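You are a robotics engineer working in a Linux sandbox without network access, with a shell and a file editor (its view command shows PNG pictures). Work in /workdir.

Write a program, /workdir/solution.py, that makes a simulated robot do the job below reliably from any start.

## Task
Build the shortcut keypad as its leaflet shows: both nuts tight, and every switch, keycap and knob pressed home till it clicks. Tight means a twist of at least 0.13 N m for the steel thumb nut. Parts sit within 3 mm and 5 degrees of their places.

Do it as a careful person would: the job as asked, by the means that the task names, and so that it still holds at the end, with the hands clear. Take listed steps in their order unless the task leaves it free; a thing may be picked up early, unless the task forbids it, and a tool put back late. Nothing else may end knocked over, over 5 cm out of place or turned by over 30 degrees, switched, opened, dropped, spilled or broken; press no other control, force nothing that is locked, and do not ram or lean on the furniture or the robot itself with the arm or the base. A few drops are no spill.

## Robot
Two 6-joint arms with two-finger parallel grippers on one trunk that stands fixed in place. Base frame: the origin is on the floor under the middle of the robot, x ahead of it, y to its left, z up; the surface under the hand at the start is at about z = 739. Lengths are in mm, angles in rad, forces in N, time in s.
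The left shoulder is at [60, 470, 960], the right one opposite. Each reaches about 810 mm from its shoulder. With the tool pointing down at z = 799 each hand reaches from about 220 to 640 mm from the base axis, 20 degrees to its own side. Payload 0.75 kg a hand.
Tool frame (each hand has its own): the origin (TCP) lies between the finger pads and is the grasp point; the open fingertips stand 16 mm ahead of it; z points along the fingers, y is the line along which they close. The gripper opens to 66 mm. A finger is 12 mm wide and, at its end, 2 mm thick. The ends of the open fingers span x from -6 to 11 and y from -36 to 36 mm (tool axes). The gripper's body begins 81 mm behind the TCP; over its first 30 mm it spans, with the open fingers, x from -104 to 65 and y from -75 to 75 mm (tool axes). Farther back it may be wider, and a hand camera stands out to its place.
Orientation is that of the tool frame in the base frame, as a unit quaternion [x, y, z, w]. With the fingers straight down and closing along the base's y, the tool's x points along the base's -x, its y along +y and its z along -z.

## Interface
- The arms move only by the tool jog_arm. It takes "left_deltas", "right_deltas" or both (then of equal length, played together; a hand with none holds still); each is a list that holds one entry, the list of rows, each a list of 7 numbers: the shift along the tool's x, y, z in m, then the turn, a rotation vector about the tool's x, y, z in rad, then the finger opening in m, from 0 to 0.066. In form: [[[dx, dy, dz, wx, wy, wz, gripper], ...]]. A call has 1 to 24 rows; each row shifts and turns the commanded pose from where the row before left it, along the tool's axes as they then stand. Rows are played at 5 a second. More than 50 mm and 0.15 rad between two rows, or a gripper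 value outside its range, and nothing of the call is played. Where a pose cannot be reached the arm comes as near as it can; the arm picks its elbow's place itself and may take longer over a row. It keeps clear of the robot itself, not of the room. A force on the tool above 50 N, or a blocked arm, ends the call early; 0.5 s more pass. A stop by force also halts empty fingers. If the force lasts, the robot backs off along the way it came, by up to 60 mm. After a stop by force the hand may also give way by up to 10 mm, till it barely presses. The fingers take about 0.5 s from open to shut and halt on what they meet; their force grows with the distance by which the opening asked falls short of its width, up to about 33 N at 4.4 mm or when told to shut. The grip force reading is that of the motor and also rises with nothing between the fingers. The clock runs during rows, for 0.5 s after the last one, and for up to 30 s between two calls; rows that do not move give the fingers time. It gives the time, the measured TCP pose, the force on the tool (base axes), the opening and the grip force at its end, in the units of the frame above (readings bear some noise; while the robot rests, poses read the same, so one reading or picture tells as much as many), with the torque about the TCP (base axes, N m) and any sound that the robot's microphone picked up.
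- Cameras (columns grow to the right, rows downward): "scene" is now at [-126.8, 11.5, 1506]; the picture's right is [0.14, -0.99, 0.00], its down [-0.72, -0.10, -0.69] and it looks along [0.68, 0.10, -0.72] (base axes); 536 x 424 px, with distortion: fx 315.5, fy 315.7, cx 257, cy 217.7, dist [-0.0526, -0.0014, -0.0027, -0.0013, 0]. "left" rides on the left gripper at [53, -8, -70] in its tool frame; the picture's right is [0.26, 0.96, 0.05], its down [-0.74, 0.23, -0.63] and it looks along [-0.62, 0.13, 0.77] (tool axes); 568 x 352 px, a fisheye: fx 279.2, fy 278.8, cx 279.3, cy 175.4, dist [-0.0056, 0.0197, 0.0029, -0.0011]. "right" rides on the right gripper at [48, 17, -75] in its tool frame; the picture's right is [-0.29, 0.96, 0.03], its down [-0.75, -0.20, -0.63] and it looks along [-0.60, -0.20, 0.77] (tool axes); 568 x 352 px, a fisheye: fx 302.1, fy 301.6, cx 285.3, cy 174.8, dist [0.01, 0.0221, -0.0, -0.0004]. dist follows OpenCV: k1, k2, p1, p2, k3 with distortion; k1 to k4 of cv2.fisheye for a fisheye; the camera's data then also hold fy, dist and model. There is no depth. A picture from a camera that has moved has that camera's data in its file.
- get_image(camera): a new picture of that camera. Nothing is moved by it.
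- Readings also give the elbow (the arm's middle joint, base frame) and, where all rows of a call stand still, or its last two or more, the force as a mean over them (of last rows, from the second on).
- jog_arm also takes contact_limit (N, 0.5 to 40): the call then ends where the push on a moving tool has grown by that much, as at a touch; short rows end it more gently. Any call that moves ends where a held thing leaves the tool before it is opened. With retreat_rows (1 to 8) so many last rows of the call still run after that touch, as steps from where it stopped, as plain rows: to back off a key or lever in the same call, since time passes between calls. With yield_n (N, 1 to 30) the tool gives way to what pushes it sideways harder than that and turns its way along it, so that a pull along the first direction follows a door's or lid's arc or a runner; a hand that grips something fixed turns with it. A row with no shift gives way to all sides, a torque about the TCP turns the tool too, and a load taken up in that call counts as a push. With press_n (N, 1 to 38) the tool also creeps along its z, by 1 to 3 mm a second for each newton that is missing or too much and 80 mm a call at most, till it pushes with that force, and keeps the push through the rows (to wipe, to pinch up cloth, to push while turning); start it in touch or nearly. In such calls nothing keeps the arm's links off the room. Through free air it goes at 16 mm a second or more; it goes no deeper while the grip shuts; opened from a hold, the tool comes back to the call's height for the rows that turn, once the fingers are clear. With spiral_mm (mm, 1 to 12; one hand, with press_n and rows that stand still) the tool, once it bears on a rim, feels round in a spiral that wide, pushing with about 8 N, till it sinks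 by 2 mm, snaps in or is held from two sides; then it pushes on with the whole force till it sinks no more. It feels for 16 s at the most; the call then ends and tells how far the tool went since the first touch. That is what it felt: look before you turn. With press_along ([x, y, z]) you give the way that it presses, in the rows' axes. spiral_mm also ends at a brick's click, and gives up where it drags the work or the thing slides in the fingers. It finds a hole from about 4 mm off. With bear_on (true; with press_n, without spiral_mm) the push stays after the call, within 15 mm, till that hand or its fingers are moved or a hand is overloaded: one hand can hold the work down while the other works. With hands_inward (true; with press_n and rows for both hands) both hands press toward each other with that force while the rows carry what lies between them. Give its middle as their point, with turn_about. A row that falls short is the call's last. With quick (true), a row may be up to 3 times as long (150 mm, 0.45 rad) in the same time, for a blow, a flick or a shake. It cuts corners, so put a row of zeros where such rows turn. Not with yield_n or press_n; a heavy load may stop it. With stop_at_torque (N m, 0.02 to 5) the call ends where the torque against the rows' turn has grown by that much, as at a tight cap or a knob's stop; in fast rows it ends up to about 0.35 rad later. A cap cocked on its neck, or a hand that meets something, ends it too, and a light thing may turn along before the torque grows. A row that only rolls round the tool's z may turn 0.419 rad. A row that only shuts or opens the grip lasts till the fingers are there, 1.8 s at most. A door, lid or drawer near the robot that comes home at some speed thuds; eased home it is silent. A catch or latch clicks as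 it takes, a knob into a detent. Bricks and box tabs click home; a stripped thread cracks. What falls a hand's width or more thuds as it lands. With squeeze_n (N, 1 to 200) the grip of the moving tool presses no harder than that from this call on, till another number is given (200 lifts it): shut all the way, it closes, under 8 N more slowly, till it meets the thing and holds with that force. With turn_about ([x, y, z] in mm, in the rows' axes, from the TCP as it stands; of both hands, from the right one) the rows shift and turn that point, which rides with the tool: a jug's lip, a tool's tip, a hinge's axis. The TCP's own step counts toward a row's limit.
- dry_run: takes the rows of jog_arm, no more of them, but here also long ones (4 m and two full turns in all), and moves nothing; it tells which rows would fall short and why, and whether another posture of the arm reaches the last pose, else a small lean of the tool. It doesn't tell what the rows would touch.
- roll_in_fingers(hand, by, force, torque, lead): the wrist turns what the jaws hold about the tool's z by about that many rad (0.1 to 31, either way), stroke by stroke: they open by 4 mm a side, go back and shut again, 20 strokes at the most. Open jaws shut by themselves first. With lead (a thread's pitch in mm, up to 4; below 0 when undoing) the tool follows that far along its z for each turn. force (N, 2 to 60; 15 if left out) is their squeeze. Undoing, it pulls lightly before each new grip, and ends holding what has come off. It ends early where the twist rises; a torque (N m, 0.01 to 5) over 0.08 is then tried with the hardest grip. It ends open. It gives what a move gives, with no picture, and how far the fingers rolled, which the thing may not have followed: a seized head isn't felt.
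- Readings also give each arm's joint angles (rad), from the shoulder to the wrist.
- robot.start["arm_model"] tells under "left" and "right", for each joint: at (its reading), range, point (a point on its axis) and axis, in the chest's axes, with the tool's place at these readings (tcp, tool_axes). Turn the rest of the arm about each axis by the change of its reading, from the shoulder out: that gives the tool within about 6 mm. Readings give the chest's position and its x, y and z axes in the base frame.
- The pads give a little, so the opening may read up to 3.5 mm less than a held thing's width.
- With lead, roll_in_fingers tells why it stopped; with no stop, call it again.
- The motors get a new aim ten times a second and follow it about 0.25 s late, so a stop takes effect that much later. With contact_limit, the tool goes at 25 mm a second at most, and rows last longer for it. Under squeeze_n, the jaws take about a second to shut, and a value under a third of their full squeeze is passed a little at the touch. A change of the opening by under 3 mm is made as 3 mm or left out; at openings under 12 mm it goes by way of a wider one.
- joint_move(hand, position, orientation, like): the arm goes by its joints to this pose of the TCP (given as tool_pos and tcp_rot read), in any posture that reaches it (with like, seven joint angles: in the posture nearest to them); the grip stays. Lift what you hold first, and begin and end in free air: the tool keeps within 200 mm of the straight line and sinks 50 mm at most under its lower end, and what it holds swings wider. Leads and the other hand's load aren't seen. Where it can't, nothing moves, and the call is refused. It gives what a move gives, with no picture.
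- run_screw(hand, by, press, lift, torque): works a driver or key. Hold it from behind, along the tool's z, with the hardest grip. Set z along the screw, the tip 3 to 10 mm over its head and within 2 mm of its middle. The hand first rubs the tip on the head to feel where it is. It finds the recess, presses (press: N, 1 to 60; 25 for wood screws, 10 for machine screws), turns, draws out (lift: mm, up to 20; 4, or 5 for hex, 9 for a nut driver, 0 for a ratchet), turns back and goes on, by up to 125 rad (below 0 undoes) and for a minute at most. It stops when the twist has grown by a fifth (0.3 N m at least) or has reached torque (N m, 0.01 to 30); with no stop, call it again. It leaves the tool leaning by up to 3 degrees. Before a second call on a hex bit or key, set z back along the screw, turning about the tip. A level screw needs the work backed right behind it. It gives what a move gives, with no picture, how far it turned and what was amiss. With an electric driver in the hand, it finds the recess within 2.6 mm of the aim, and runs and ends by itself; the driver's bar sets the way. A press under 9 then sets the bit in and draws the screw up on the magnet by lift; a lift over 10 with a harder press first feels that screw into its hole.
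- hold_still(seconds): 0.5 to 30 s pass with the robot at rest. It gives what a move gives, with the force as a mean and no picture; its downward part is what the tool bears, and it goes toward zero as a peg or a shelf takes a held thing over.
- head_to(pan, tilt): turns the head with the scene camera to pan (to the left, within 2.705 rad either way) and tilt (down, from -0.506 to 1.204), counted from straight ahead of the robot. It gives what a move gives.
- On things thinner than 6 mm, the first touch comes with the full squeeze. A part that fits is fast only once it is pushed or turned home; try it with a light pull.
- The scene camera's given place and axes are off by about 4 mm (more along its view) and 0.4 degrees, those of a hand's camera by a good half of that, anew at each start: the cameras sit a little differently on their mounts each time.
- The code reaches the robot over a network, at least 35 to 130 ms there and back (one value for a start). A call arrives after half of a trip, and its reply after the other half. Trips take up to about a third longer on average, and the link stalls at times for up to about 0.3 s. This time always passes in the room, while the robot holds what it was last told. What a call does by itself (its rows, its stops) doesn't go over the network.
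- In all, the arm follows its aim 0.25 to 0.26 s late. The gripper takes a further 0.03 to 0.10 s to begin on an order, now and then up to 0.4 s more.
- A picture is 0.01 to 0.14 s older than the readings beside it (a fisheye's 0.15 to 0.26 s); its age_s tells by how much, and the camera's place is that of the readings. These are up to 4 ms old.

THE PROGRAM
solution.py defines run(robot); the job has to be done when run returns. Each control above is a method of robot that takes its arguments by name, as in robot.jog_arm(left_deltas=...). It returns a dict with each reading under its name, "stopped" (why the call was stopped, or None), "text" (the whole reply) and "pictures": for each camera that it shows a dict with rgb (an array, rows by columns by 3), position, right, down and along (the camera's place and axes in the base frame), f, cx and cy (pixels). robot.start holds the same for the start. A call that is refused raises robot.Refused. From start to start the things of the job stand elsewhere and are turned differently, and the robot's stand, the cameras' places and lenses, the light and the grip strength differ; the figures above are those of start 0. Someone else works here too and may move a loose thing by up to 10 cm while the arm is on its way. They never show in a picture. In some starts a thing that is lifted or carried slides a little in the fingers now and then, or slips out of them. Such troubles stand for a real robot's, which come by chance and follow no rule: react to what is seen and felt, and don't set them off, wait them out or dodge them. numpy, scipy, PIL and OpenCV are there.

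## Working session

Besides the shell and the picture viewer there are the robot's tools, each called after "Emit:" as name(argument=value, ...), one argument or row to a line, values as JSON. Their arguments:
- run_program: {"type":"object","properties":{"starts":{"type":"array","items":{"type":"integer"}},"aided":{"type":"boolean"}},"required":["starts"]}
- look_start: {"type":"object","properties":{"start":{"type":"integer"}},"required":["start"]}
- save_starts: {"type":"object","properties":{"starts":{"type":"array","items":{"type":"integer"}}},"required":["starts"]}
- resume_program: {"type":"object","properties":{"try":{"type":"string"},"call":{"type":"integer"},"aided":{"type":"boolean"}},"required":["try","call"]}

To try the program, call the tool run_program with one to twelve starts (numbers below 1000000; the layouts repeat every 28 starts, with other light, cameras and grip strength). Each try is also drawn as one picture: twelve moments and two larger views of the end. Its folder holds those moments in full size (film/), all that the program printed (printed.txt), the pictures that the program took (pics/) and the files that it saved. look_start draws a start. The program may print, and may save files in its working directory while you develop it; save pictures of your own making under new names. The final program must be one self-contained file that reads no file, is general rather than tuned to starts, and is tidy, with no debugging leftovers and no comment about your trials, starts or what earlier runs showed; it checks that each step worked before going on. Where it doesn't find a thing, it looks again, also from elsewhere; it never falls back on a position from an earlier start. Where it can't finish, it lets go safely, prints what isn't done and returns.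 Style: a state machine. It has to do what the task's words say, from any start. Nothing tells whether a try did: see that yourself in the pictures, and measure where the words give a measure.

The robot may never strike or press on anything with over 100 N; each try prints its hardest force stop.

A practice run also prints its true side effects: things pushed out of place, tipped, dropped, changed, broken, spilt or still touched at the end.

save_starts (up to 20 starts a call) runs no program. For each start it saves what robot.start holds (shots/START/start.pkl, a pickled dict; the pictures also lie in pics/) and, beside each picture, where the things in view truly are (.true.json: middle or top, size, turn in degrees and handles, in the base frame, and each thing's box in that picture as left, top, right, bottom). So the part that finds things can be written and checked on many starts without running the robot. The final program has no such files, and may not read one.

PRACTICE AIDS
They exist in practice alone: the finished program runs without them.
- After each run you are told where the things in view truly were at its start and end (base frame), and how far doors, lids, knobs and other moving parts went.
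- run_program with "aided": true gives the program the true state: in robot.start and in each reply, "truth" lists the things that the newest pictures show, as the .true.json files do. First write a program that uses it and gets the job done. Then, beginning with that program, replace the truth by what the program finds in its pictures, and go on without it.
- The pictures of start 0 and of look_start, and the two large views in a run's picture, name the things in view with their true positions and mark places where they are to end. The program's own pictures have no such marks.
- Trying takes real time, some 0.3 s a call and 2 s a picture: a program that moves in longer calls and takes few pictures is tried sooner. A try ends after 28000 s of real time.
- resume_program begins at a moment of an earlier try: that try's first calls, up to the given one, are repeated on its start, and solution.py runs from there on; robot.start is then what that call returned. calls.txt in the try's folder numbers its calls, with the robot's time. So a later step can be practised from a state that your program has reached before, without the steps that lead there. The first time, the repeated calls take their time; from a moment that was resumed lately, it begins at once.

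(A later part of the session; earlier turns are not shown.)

View /workdir/tmp/m.png

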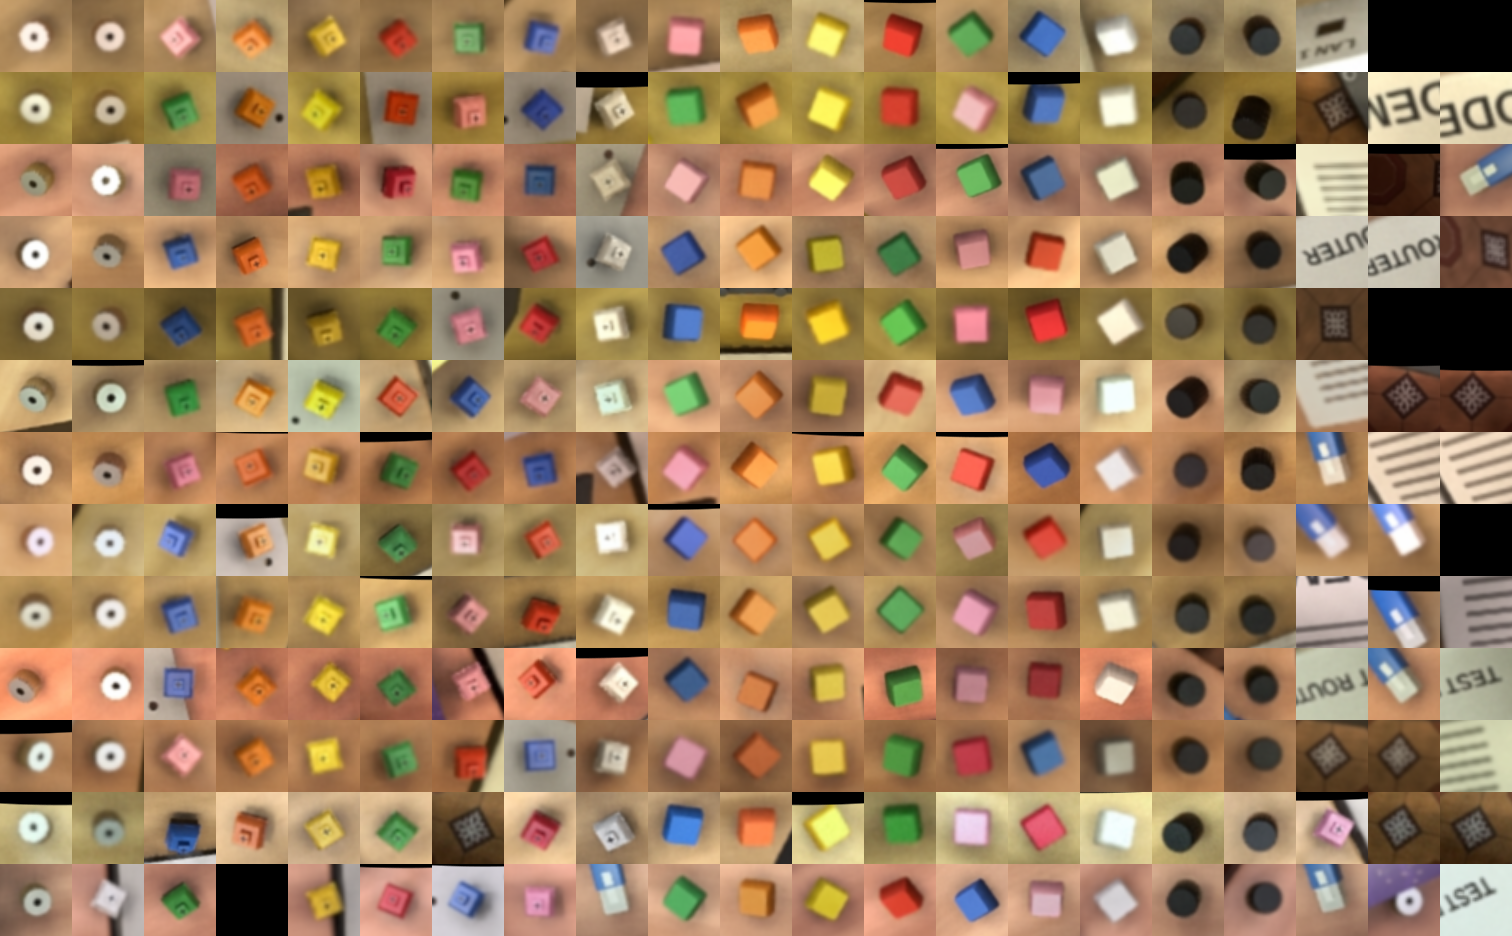

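```bash
cd /workdir && wc -l src/*.py
```

```text
  133 src/a_geometry.py
  336 src/b_arm.py
   98 src/c_shapes.py
  127 src/d_parts.py
  176 src/e_vision.py
   41 src/e_vision2.py
  104 src/f_things.py
  180 src/f_world.py
  212 src/g_cell.py
  524 src/h_job.py
 1931 total
```

```bash
cd /workdir && cat src/h_job.py
```

```text
# ---------------------------------------------------------------- planning

LEANS = np.arange(-0.7, 0.85, 0.1)
TIGHT = 0.13       # N m


def grasps(lie, scale, leans=LEANS):
    """The tool's poses in a part's frame with which it can be taken as it lies, each with its lean."""
    return [(resized(inverse(lie.pose) @ hold, scale) @ placed(hand(0.0, lean), PINCH, 4 * abs(np.sin(lean)) * UP), lean)
            for hold in lie.holds for lean in leans]


def plan_carry(cell, arm, lie, frame, targets, on_keypad):
    """The cheapest way for an arm to bring a part from its frame to one of the targets: cost, arm, source, grasp, target."""
    room, kind, scale = cell.room, lie.kind, cell.estimate.scale
    hull = hand_points(opening_for(kind))
    sources = [turn @ resized(lie.pose, scale) for turn in turned(frame, lie.symmetry)]
    best = (np.inf, arm, None, None, None)

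    def cost(tool, on_bench):
        strain = arm.chain.strain(tool) + 0.5 * np.arccos(np.clip(-tool[2, 2], -1, 1)) ** 2
        if strain == np.inf:
            return strain
        if on_bench:
            return strain + room.hindrance(apply(tool, hull)) + cell.blocked_near(tool)
        if kind is NUT:
            strain += 0.1 * abs(arm.chain.unfold(tool)[2] - 2.2)
        return strain + (room.intrusion(apply(tool, hull)) / 8) ** 2

    for grasp, lean in grasps(lie, scale, [0.0] if kind is NUT and on_keypad else LEANS):
        taking, source = cheapest((cost(source @ grasp, True), source) for source in sources)
        taking += (0.8 * abs(lean) if on_keypad else 0.0) + norm(grasp[:2, 3]) / 400
        if taking < best[0]:
            putting, target = cheapest((cost(target @ grasp, not on_keypad) + extra, target) for extra, target in targets)
            best = cheapest([best, (taking + putting, arm, source, grasp, target)])
    return best


def opening_for(kind):
    return min(kind.width + 13, WIDE)


def plan_keypad(cell, parts):
    """The best place for the keypad that it can be slid to, the area that it sweeps, and the parts in its way."""
    room, frame = cell.room, cell.keypad.pose
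    blocked = room.cluttered.copy()
    for board in cell.boards.values():
        room.paint(blocked, cell.outline(board.pose, 12), 1)
    room.paint(blocked, cell.outline(frame, 7), 0)
    askew, options = wrap(np.pi / 2 - yaw_of(frame), np.pi), []
    for x, y, turn in itertools.product(range(-140, 50, 10), range(-160, 170, 10), (0, askew)):
        goal = level(frame[:3, 3] + [x, y, 0], yaw_of(frame) + turn)
        studs = apply(goal, np.c_[STUDS, [0, 0]] * cell.estimate.scale)
        cost = room.intrusion(studs + 150 * UP, 110) / 10 + max(0.0, 380 - goal[0, 3]) / 50
        for arm, stud in zip(cell.arms, sorted(studs, key=lambda stud: -stud[1])):
            to_stud, to_middle = norm((np.array([stud, goal[:3, 3]]) - arm.chain.shoulder)[:, :2]) - arm.chain.reach
            cost += max(0.0, to_stud + 45) / 40 + max(0.0, to_stud + 22) / 5 + max(0.0, to_middle) / 120
        swept, in_way = np.vstack([cell.outline(frame, 4), cell.outline(goal, 26)]), []
        if x or y or turn:
            hull = cv2.convexHull(swept[:, :2].astype(np.float32))
            in_way = [part for part in parts if cv2.pointPolygonTest(hull, part.position[:2].tolist(), True) > -8]
            cost += 0.3 + np.hypot(x, y) / 1000 + 0.1 * abs(turn) + 0.2 * len(in_way)
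        options.append((cost, goal, swept, in_way))
    best = (np.inf,)
    for cost, goal, swept, in_way in sorted(options, key=lambda option: option[0]):
        if cost < best[0]:
            path = room.paint(0 * blocked, np.vstack([cell.outline(frame, 0), cell.outline(goal, 6)]), 1)
            best = cheapest([best, (cost + cv2.sumElems(path * blocked)[0] / 60, goal, swept, in_way)])
    return best[1:]


# ---------------------------------------------------------------- the job

class State(enum.Enum):
    LOOK_ROUND = enum.auto()
    SURVEY = enum.auto()
    CHOOSE = enum.auto()
    MAKE_ROOM = enum.auto()
    SLIDE = enum.auto()
    FIND = enum.auto()
    PLAN = enum.auto()
    PICK = enum.auto()
    SET_DOWN = enum.auto()
    CARRY = enum.auto()
    THREAD = enum.auto()
    SEAT = enum.auto()
    START_THREAD = enum.auto()
    TIGHTEN = enum.auto()
    PRESS = enum.auto()
    PUSH_HOME = enum.auto()
    CHECK = enum.auto()
    TICK_OFF = enum.auto()
    RECOVER = enum.auto()
    FINISH = enum.auto()


class Step:
    """One part that has to go to one place."""

    def __init__(self, kind, number):
        self.kind, self.number, self.place = kind, number, kind.places[number]
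        self.setbacks, self.placed, self.fast = 0, False, kind in BOARDS

    def __str__(self):
        return self.kind.name + (f" {self.number + 1}" if len(self.kind.places) > 1 else "")


class Job:
    """The state machine. Each state is the method of its name, which gives the next state."""

    PATIENCE = 8

    def __init__(self, robot):
        self.cell = Cell(robot)
        self.keypad, self.room = self.cell.keypad, self.cell.room
        self.steps = [Step(kind, number) for kind in BOARDS + SMALL_PARTS for number in range(len(kind.places))]
        self.step = self.steps[0]       # the step whose part is being handled
        self.state = State.LOOK_ROUND
        self.arm = self.thing = self.sighting = self.grasp = self.source = self.target = None
        self.goal = self.kept_free = self.placed_for = None
        self.direct = False

    def run(self):
        while self.state:
            try:
                self.state = getattr(self, self.state.name.lower())()
            except (Trouble, self.cell.robot.Refused) as trouble:
                print(f"{self.step}: {trouble}")
                self.step.setbacks += 1
                self.state = self.state and (State.RECOVER if self.step.setbacks < self.PATIENCE + 3 else State.FINISH)

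    def loose_parts(self):
        """Which sighting is the part of which step."""
        steps, sightings = [step for step in self.steps if step.kind in SMALL_PARTS], self.cell.sightings
        costs = [[sighting.unlike(step) for sighting in sightings] + [1.05] * len(steps) for step in steps]
        return {steps[i]: sightings[j] for i, j in zip(*linear_sum_assignment(costs)) if j < len(sightings)}

    def seat_pose(self, height):
        """The tool's pose with which the held part is over its place, at this height."""
        return self.keypad.at(*self.step.place, height) @ self.target @ inverse(self.thing.frame)

    def height_of(self, point):
        return apply(inverse(self.keypad.pose), point)[2] / self.keypad.scale

    def holding(self):
        return self.arm.opening == 0 and -5 < self.arm.gap - self.step.kind.width * self.keypad.scale < 2.5

    def let_go(self, rise=35.0):
        self.arm.grip(self.arm.gap + 7)
        self.thing.relocate(self.thing.pose, [1, 1, 1, 0.02, 0.02, 0.01])
        self.arm.move(raised(self.arm.tool, rise), step=10, free=False)

    def look_round(self):
        self.cell.look_from_above()
        return State.SURVEY

    def survey(self):
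        cell = self.cell
        cell.survey()
        self.room.discount([cell.outline(thing.pose, 9) for thing in (self.keypad, *cell.boards.values())]
                           + [circle(36, 0) + part.position for part in self.loose_parts().values()])
        return State.CHOOSE

    def choose(self):
        if not self.steps or self.step.setbacks >= self.PATIENCE and self.step in self.steps:
            return State.FINISH
        self.step, self.kept_free = self.steps[0], None
        return State.MAKE_ROOM if self.step.kind in (CIRCUIT_BOARD, NUT) and self.placed_for is not self.step.kind else State.FIND

    def make_room(self):
        """The keypad has to stand where both arms reach it; parts in its way are put aside first."""
        frame, parts = self.keypad.pose, self.loose_parts()
        self.goal, swept, in_way = plan_keypad(self.cell, parts.values())
        near = max(norm((frame[:3, 3] - arm.chain.shoulder)[:2]) for arm in self.cell.arms) < 660
        if norm(self.goal - frame).max() < 0.02 or near and self.step.kind in BOARDS:
            self.placed_for = self.step.kind
            return State.FIND
        if not in_way:
            return State.SLIDE
        self.step, self.kept_free = next(step for step in parts if parts[step] in in_way), swept
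        return State.FIND

    def slide(self):
        """Each hand takes a stud, and together they slide the keypad over the bench."""
        cell, keypad, arms = self.cell, self.keypad, self.cell.arms
        floor, corner = 18.6 if CIRCUIT_BOARD in cell.boards else PLATE_TOP + 0.3, PINCH + [2, 0, 0]
        hull, holds = hand_points(25), []
        for arm, stud in zip(arms, sorted(STUDS, key=lambda stud: -keypad.at(*stud)[1, 3])):
            bearing = heading(keypad.at(*stud)[:3, 3] - arm.chain.shoulder) - yaw_of(keypad.pose)
            options = []
            for yaw, lean in itertools.product(spaced(0.6, 0.2), np.arange(0.1, 0.86, 0.05)):
                hold = placed(hand(bearing + yaw, lean), corner, np.r_[stud, floor + 3 * np.sin(lean)] * keypad.scale)
                options.append((lean + sum(arm.chain.strain(tool) + self.room.intrusion(apply(tool, hull)) / 10
                                           for tool in (keypad.pose @ hold, self.goal @ hold)), hold))
            holds.append(cheapest(options)[1])
        cell.park(arms[1])
        for arm, hold in zip(arms, holds):
            cell.go(arm, raised(keypad.pose @ hold, 25), opening=25)
            cell.look_at_work(arm)
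            arm.move(keypad.pose @ hold, step=8)
            arm.settle(keypad.pose @ hold, corner, 1.0, 0.8, 4)
            arm.grip(0)
        start, count = keypad.pose, 18
        shift, turn = self.goal[:3, 3] - start[:3, 3], wrap(yaw_of(self.goal) - yaw_of(start))
        path = [level(start[:3, 3] + share * shift, yaw_of(start) + share * turn) for share in np.arange(1, count + 1) / count]
        arms[0].jog(*([row for aim in arm.aims_along(frame @ hold for frame in path)[0] for row in arm.rows_to(aim, 0)]
                      for arm, hold in zip(arms, holds)))
        for arm in arms:
            arm.grip(25)
            arm.move(cell.cruising(arm, arm.tool), step=12, free=False)
        keypad.frame = self.goal
        keypad.loosen(8 * cell.NUDGE)
        cell.locate(keypad)
        if norm(keypad.pose[:3, 3] - self.goal[:3, 3]) > 15:
            raise Trouble("the keypad did not come along")
        return State.CHOOSE

    def find(self):
        if self.step.kind in BOARDS:
            self.cell.locate(self.cell.boards[self.step.kind])
            return State.PLAN
        inspected = []
        while (sighting := self.loose_parts().get(self.step)) and len(inspected) < 6:
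            if sighting in inspected:
                if sighting.unlike(self.step) > 0.85 + 0.05 * self.step.setbacks:
                    break
                self.sighting = sighting
                return State.PLAN
            inspected.append(self.cell.inspect(sighting.position))
        self.step.setbacks += 1.5
        return State.SURVEY

    def plan(self):
        """A part goes straight to its place if it can; else it is first set down upright where that is easy."""
        cell, step, kind = self.cell, self.step, self.step.kind
        if kind in BOARDS:
            self.thing, self.sighting = cell.boards[kind], None
            lie, frame = kind.lies[0], self.thing.pose
        else:
            self.thing = cell.part
            lie, frame = self.sighting.matches[kind].lie, self.sighting.matches[kind].frame
        self.room.set_known([cell.outline(self.keypad.pose, 2, 18), cell.outline(self.keypad.pose, -5, 36)]
                            + [cell.outline(board.pose, -2, 8) for board in cell.boards.values() if board is not self.thing]
                            + [circle(25, 15) + part.position for part in self.loose_parts().values() if part is not self.sighting])
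        seat, options = self.keypad.at(*step.place, kind.rim), []
        for arm in cell.arms:
            if self.kept_free is None and not lie.tip:
                options.append((*plan_carry(cell, arm, lie, frame, [(0.0, at) for at in turned(seat, kind.symmetry)], True), True))
        detour = 0.45 + 0.5 * step.setbacks
        for arm in cell.arms:
            if kind in SMALL_PARTS and min((option[0] for option in options), default=np.inf) > detour:
                rest = resized(kind.lies[int(lie.tip > 3)].pose, cell.estimate.scale)
                spots = self.room.free_spots({arm, cell.nearest_arm(seat[:3, 3])}, self.kept_free)
                targets = [(0.05 * rank + 2 * abs(tilt), raised(at, 8 * abs(tilt)) @ rest @ pose(rot([0, tilt, 0])))
                           for rank, spot in enumerate(spots) for at in turned(pose(position=spot), ROUND)
                           for tilt in (spaced(0.4, 0.2) if lie.tip else [0])]
                cost, *way = plan_carry(cell, arm, lie, frame, targets, False)
                options.append((cost + detour, *way, False))
        cost, self.arm, source, self.grasp, target, self.direct = cheapest(options)
        if cost > 12:
            raise Trouble("no hand gets at it")
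        self.target = inverse(seat) @ target if self.direct else target
        if kind in SMALL_PARTS:
            self.thing.shape = kind.shape
            self.thing.relocate(source, [1.5, 1.5, 1.2, 0.003, 0.003, 0.05 * (kind.symmetry != ROUND) + 0.001])
        return State.PICK

    def pick(self):
        cell, arm, thing, kind = self.cell, self.arm, self.thing, self.step.kind

        def correct():
            return thing.watch(cell.look(arm), [0.3, 0.3, 0.2, 0, 0, 0], support=0.4, in_view=0.2)

        cell.travel(arm, raised(thing.pose @ self.grasp, 45), opening=opening_for(kind))
        seen = correct()
        arm.move(raised(thing.pose @ self.grasp, 22), step=12)
        if not correct() and not seen:
            raise Trouble("it is no longer there")
        arm.settle(raised(thing.pose @ self.grasp, 22), aside=2.0, height=4.0, tries=3)
        arm.move(raised(thing.pose @ self.grasp, 0.5), step=8, free=False)
        correct()
        if arm.miss(thing.pose @ self.grasp, PINCH)[2] < -8 or not arm.settle(thing.pose @ self.grasp, aside=1.2, height=0.9):
            if norm(arm.miss(thing.pose @ self.grasp, PINCH)[:3]) > 2.5:
                cell.blocked.append(thing.pose @ self.grasp)
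                raise Trouble("the hand does not get down to it")
        self.source, frame = thing.pose, inverse(arm.tool) @ thing.pose
        arm.grip(0)
        if not self.holding():
            raise Trouble("the fingers missed it")
        thing.relocate(shifted(frame, [0, -apply(frame, self.grasp[:3, 3])[1], 0]), [0.8, 0.8, 0.8, 0.025, 0.025, 0.025], arm)
        if self.sighting:
            cell.forget(self.sighting.position)
        arm.move(raised(arm.tool, 25), step=10, free=False)
        return State.CARRY if self.direct else State.SET_DOWN

    def set_down(self):
        cell, arm, thing = self.cell, self.arm, self.thing
        cell.travel(arm, raised(self.target @ inverse(thing.frame), 15))
        thing.watch(cell.look(arm), cell.SLIP, support=0.4, in_view=0.15)
        tool, point = self.target @ inverse(thing.frame), thing.frame[:3, 3]
        arm.move(raised(tool, 3), step=5)
        arm.peck(tool, point, 3)
        position = thing.pose[:3, 3]
        self.let_go()
        if self.step.kind in SMALL_PARTS:
            cell.inspect(position)
        self.step.setbacks += 0.5
        return State.RECOVER if self.target is self.source else State.CHOOSE

    def carry(self):
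        cell, arm, kind = self.cell, self.arm, self.step.kind
        across = self.keypad.pose[:3, 1] * (kind in BOARDS)      # a board would hide the keypad
        aside = -40 * across * np.sign(across @ arm.chain.to_wrist(self.seat_pose(kind.rim)))
        cell.travel(arm, shifted(self.seat_pose(kind.rim + 26), 1.3 * aside))
        cell.look_at_work(arm, self.thing)
        arm.move(shifted(self.seat_pose(kind.rim + (18 if kind in BOARDS else 9)), aside), step=12)
        cell.look_at_work(arm, self.thing)
        if not self.holding():
            raise Trouble("it has slipped")
        return State.THREAD if kind in BOARDS else State.SEAT

    def thread(self):
        """Brings a board's holes onto the studs, the one that the camera sees first."""
        cell, arm, board, keypad, kind = self.cell, self.arm, self.thing, self.keypad, self.step.kind
        near, far = sorted(STUDS, key=lambda stud: apply(board.frame, np.r_[stud, 0])[0])
        hole = np.r_[near, 0] * keypad.scale

        def over(height):
            dip = pose(rot([0, 0.022 * np.sign(near[0]), 0]))
            return keypad.at(*near, height) @ dip @ pose(position=-hole) @ inverse(board.frame)

        def height(stud):
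            return self.height_of(board.at(*stud)[:3, 3])

        arm.move(over(kind.rim + 16), step=12)
        arm.settle(over(kind.rim + 16), apply(board.frame, hole), 1.5, 4.0, 3)
        arm.move(over(kind.rim + 5), step=6)
        arm.settle(over(kind.rim + 5), apply(board.frame, hole), 0.7, 3.0, 4)
        for attempt in range(6):
            cell.look_at_work(arm, board, False)
            way = (-1) ** attempt
            if height(near) > kind.rim - 1.8:
                arm.feel_about(over(kind.rim), apply(board.frame, hole), 3 + 0.3 * attempt, 0.014, 0.012 * way)
            elif height(far) > kind.rim - 2.5:
                arm.feel_about(raised(arm.tool, kind.rim - height(far)), PINCH, 2, 0.004, 0, 0.035 * way)
            else:
                break
        else:
            raise Trouble("it does not go onto the studs")
        keypad.frame = level(np.r_[board.pose[:2, 3], keypad.frame[2, 3]], yaw_of(board.pose))
        arm.move(self.seat_pose(kind.home), step=2, free=False)
        self.step.placed = True
        self.let_go(60)
        keypad.loosen(4 * cell.NUDGE)
        return State.CHECK

    def seat(self):
        """Lowers a small part gently until it sinks into its seat or is held by it from the side."""
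        cell, arm, kind = self.cell, self.arm, self.step.kind
        bias, self.clicks = np.zeros(3), arm.clicks

        def miss():
            return arm.miss(self.seat_pose(kind.rim), self.thing.frame[:3, 3])[:3]

        def lean_on(shift):
            tool = shifted(self.seat_pose(kind.rim), shift - miss()[2] * UP)
            arm.play([arm.bearing_down(tool, self.thing.frame[:3, 3], 1.2)] * 3)

        def is_caught():
            aside = unit(arm.tool[:3, 1] * [1, 1, 0])
            lean_on(4.5 * aside)
            cell.look_at_work(arm, self.thing)
            caught = abs(miss() @ aside) < 1.2
            lean_on(0 * aside)
            return caught

        for attempt in range(10):
            arm.peck(shifted(self.seat_pose(kind.rim), bias), self.thing.frame[:3, 3], 5 if kind is SWITCH else 3)
            bias[:2] = np.clip(bias[:2] + 0.6 * miss()[:2], -3, 3)
            if kind is NUT:
                arm.feel_about(self.seat_pose(kind.rim), self.thing.frame[:3, 3], 3, 0.010, 0.008 * (-1) ** attempt)
            cell.look_at_work(arm, self.thing)
            if arm.clicks > self.clicks or norm(miss()[:2]) < 1.4 and (miss()[2] > 2.0 or miss()[2] > -0.5 and is_caught()):
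                self.step.placed = True
                return State.START_THREAD if kind is NUT else State.PRESS
        raise Trouble("it does not sink into its seat")

    def press_till_click(self, point, most):
        arm, force = self.arm, 2
        while arm.clicks == self.clicks and force < most:
            force += 6
            arm.press(point, force - 3, force)
        arm.press(point, *np.geomspace(force, 1, 4)[1:])
        self.step.fast = arm.clicks > self.clicks

    def press(self):
        self.press_till_click(self.thing.frame[:3, 3], 26)
        self.let_go()
        return State.CHECK

    def fingertips_over(self, arm, spot, leans):
        """Brings the shut fingertips just over a spot of the keypad, and gives the pose in which they touch it."""
        hull, position = hand_points(0), self.keypad.at(*spot)[:3, 3]
        bearing = heading(position - arm.chain.shoulder)
        tools = [(lean, placed(hand(bearing + yaw, lean), PINCH, position)) for yaw in spaced(0.8, 0.4) for lean in leans]
        turn = cheapest((arm.chain.strain(tool) + 0.8 * lean + self.room.intrusion(apply(tool, hull)), tool[:3, :3])
                        for lean, tool in tools)[1]
        self.cell.go(arm, raised(placed(turn, PINCH, position), 12), opening=0)
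        self.cell.look_at_work(arm)
        tool = placed(turn, PINCH, self.keypad.at(*spot)[:3, 3] + 4 * abs(turn[2, 0]) * UP)
        arm.move(raised(tool, 3), step=6)
        arm.settle(raised(tool, 3), aside=0.8, height=1.5)
        arm.peck(tool, PINCH, 3)

    def push_home(self):
        """Pushes the part down from above with the shut fingertips."""
        self.cell.park(self.arm.partner)
        top = self.height_of(self.thing.pose[:3, 3]) + self.step.kind.shape.points[:, 2].max()
        self.clicks = self.arm.clicks
        self.fingertips_over(self.arm, (*self.step.place, top), np.arange(0, 0.8, 0.1))
        self.press_till_click(PINCH, 44 if self.step.setbacks else 38)
        self.arm.move(raised(self.arm.tool, 35), step=10, free=False)
        if not self.step.fast:
            raise Trouble("it did not click")
        return State.CHECK

    def start_thread(self):
        self.arm.roll(self.arm.roll_left)
        self.let_go()
        return State.CHECK

    def tighten(self):
        """Runs the nut down stroke by stroke, while the other hand keeps the keypad from turning along."""
        cell, keypad, place = self.cell, self.keypad, self.step.place
        arm = self.arm = cell.nearest_arm(keypad.at(*place)[:3, 3])
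        point, height = np.array([1.0, 0.0, PINCH[2]]), self.height_of(self.thing.pose[:3, 3])
        turn = hand(heading(keypad.at(*place)[:3, 3] - arm.chain.shoulder) + ROLL)
        rolled, firm = 0.0, 0

        def hold():
            return placed(turn, point, keypad.at(*place, max(height - 0.08 * rolled, NUT.home) + 2.2)[:3, 3])

        cell.park(arm)
        self.fingertips_over(arm.partner, (-0.72 * place[0], 6, PLATE_TOP), np.arange(0.4, 0.8, 0.1))
        arm.partner.press(PINCH, 6, 12)
        cell.go(arm, raised(hold(), 18), opening=26)
        cell.look_at_work(arm)
        arm.move(hold(), step=8)
        while firm < 4 and rolled < 55:
            stride = 0.2 if firm else 0.4 if arm.twist > 0.1 or height < NUT.home + 1.5 else 0.8
            if arm.opening == 0 and arm.roll_left < stride - 0.2:
                arm.grip(26)
                arm.roll(arm.roll_left - 2 * ROLL)
            if arm.opening:
                arm.settle(hold(), point, 1.0, 1.0, 4)
                arm.grip(0)
            if not self.holding():
                raise Trouble("the fingers have come off it")
            arm.roll(stride)
            rolled += stride
            firm += sum(arm.twist > twist for twist in (TIGHT + 0.04, TIGHT + 0.11))
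            self.step.fast = firm >= 3
        arm.grip(26)
        for each in (arm, arm.partner):
            each.move(cell.cruising(each, each.tool), step=10, free=False)
        if not self.step.fast:
            raise Trouble("it does not get tight")
        return State.CHECK

    def check(self):
        """Sees from two sides whether the part sits at its place."""
        cell, keypad, thing, step, kind = self.cell, self.keypad, self.thing, self.step, self.step.kind
        highest = kind.home if step.fast else kind.rim - 1.5
        bare, place = keypad.shape, np.r_[step.place, np.clip(self.height_of(thing.pose[:3, 3]), kind.home, highest)]
        views = [cell.view_of(keypad.at(*place)[:3, 3], 190 if kind in BOARDS else 150, turn, 0.1, arm=self.arm)
                 for turn in (-0.6, 0.6)]
        keypad.shape, thing.shape = union(bare, kind.shape.at(*place)), kind.shape.behind(bare.at(*-place))
        seen = [keypad.watch(view, cell.NUDGE, support=0.4, in_view=0.1) for view in views]
        thing.relocate(keypad.at(*place), [1.0, 1.0, 2.5, 0.03, 0.03, 0.03])
        seen += [thing.track(view, 0.4) for view in views]
        keypad.shape, thing.shape = bare, kind.shape
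        corners = thing.scale * kind.shape.points
        misses = apply(inverse(keypad.at(*place)) @ thing.pose, corners) - corners
        if sum(seen) < 3 or norm(misses / [2.5, 2.5, 5]).max() > 1:
            step.placed, step.fast = False, kind in BOARDS
            raise Trouble("it does not sit at its place")
        return State.TICK_OFF if step.fast else State.TIGHTEN if kind is NUT else State.PUSH_HOME

    def tick_off(self):
        step, kind = self.step, self.step.kind
        self.keypad.shape = union(self.keypad.shape, kind.shape.at(*step.place, kind.home))
        self.steps.remove(step)
        self.cell.boards.pop(kind, None)
        return State.SURVEY if kind is PLATE else State.CHOOSE

    def recover(self):
        """Frees the hands and makes sure of the keypad; a part that is still held goes back to where it lay."""
        cell, held = self.cell, self.thing and self.thing.holder and self.holding() and not self.step.placed
        for arm in cell.arms:
            if not (held and arm is self.arm):
                arm.grip(max(arm.opening, arm.gap + 7))
            arm.move(cell.cruising(arm, arm.tool), step=10, free=False)
        if held:
            self.target = self.source if self.direct else self.target
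            return State.SET_DOWN
        if self.thing and self.thing.holder:
            self.thing.relocate(self.thing.pose, [10, 10, 10, 0.05, 0.05, 0.1])
        if len(cell.palettes) < 2:
            return State.LOOK_ROUND
        cell.locate(self.keypad)
        self.placed_for = None
        return State.CHECK if self.step.placed and self.step in self.steps else State.CHOOSE

    def finish(self):
        if self.steps:
            print("Not done:", ", ".join(map(str, self.steps)))
        self.state = None
        for arm in self.cell.arms:
            arm.grip(max(arm.opening, arm.gap + 7))
            self.cell.park(arm)


def run(robot):
    Job(robot).run()
```

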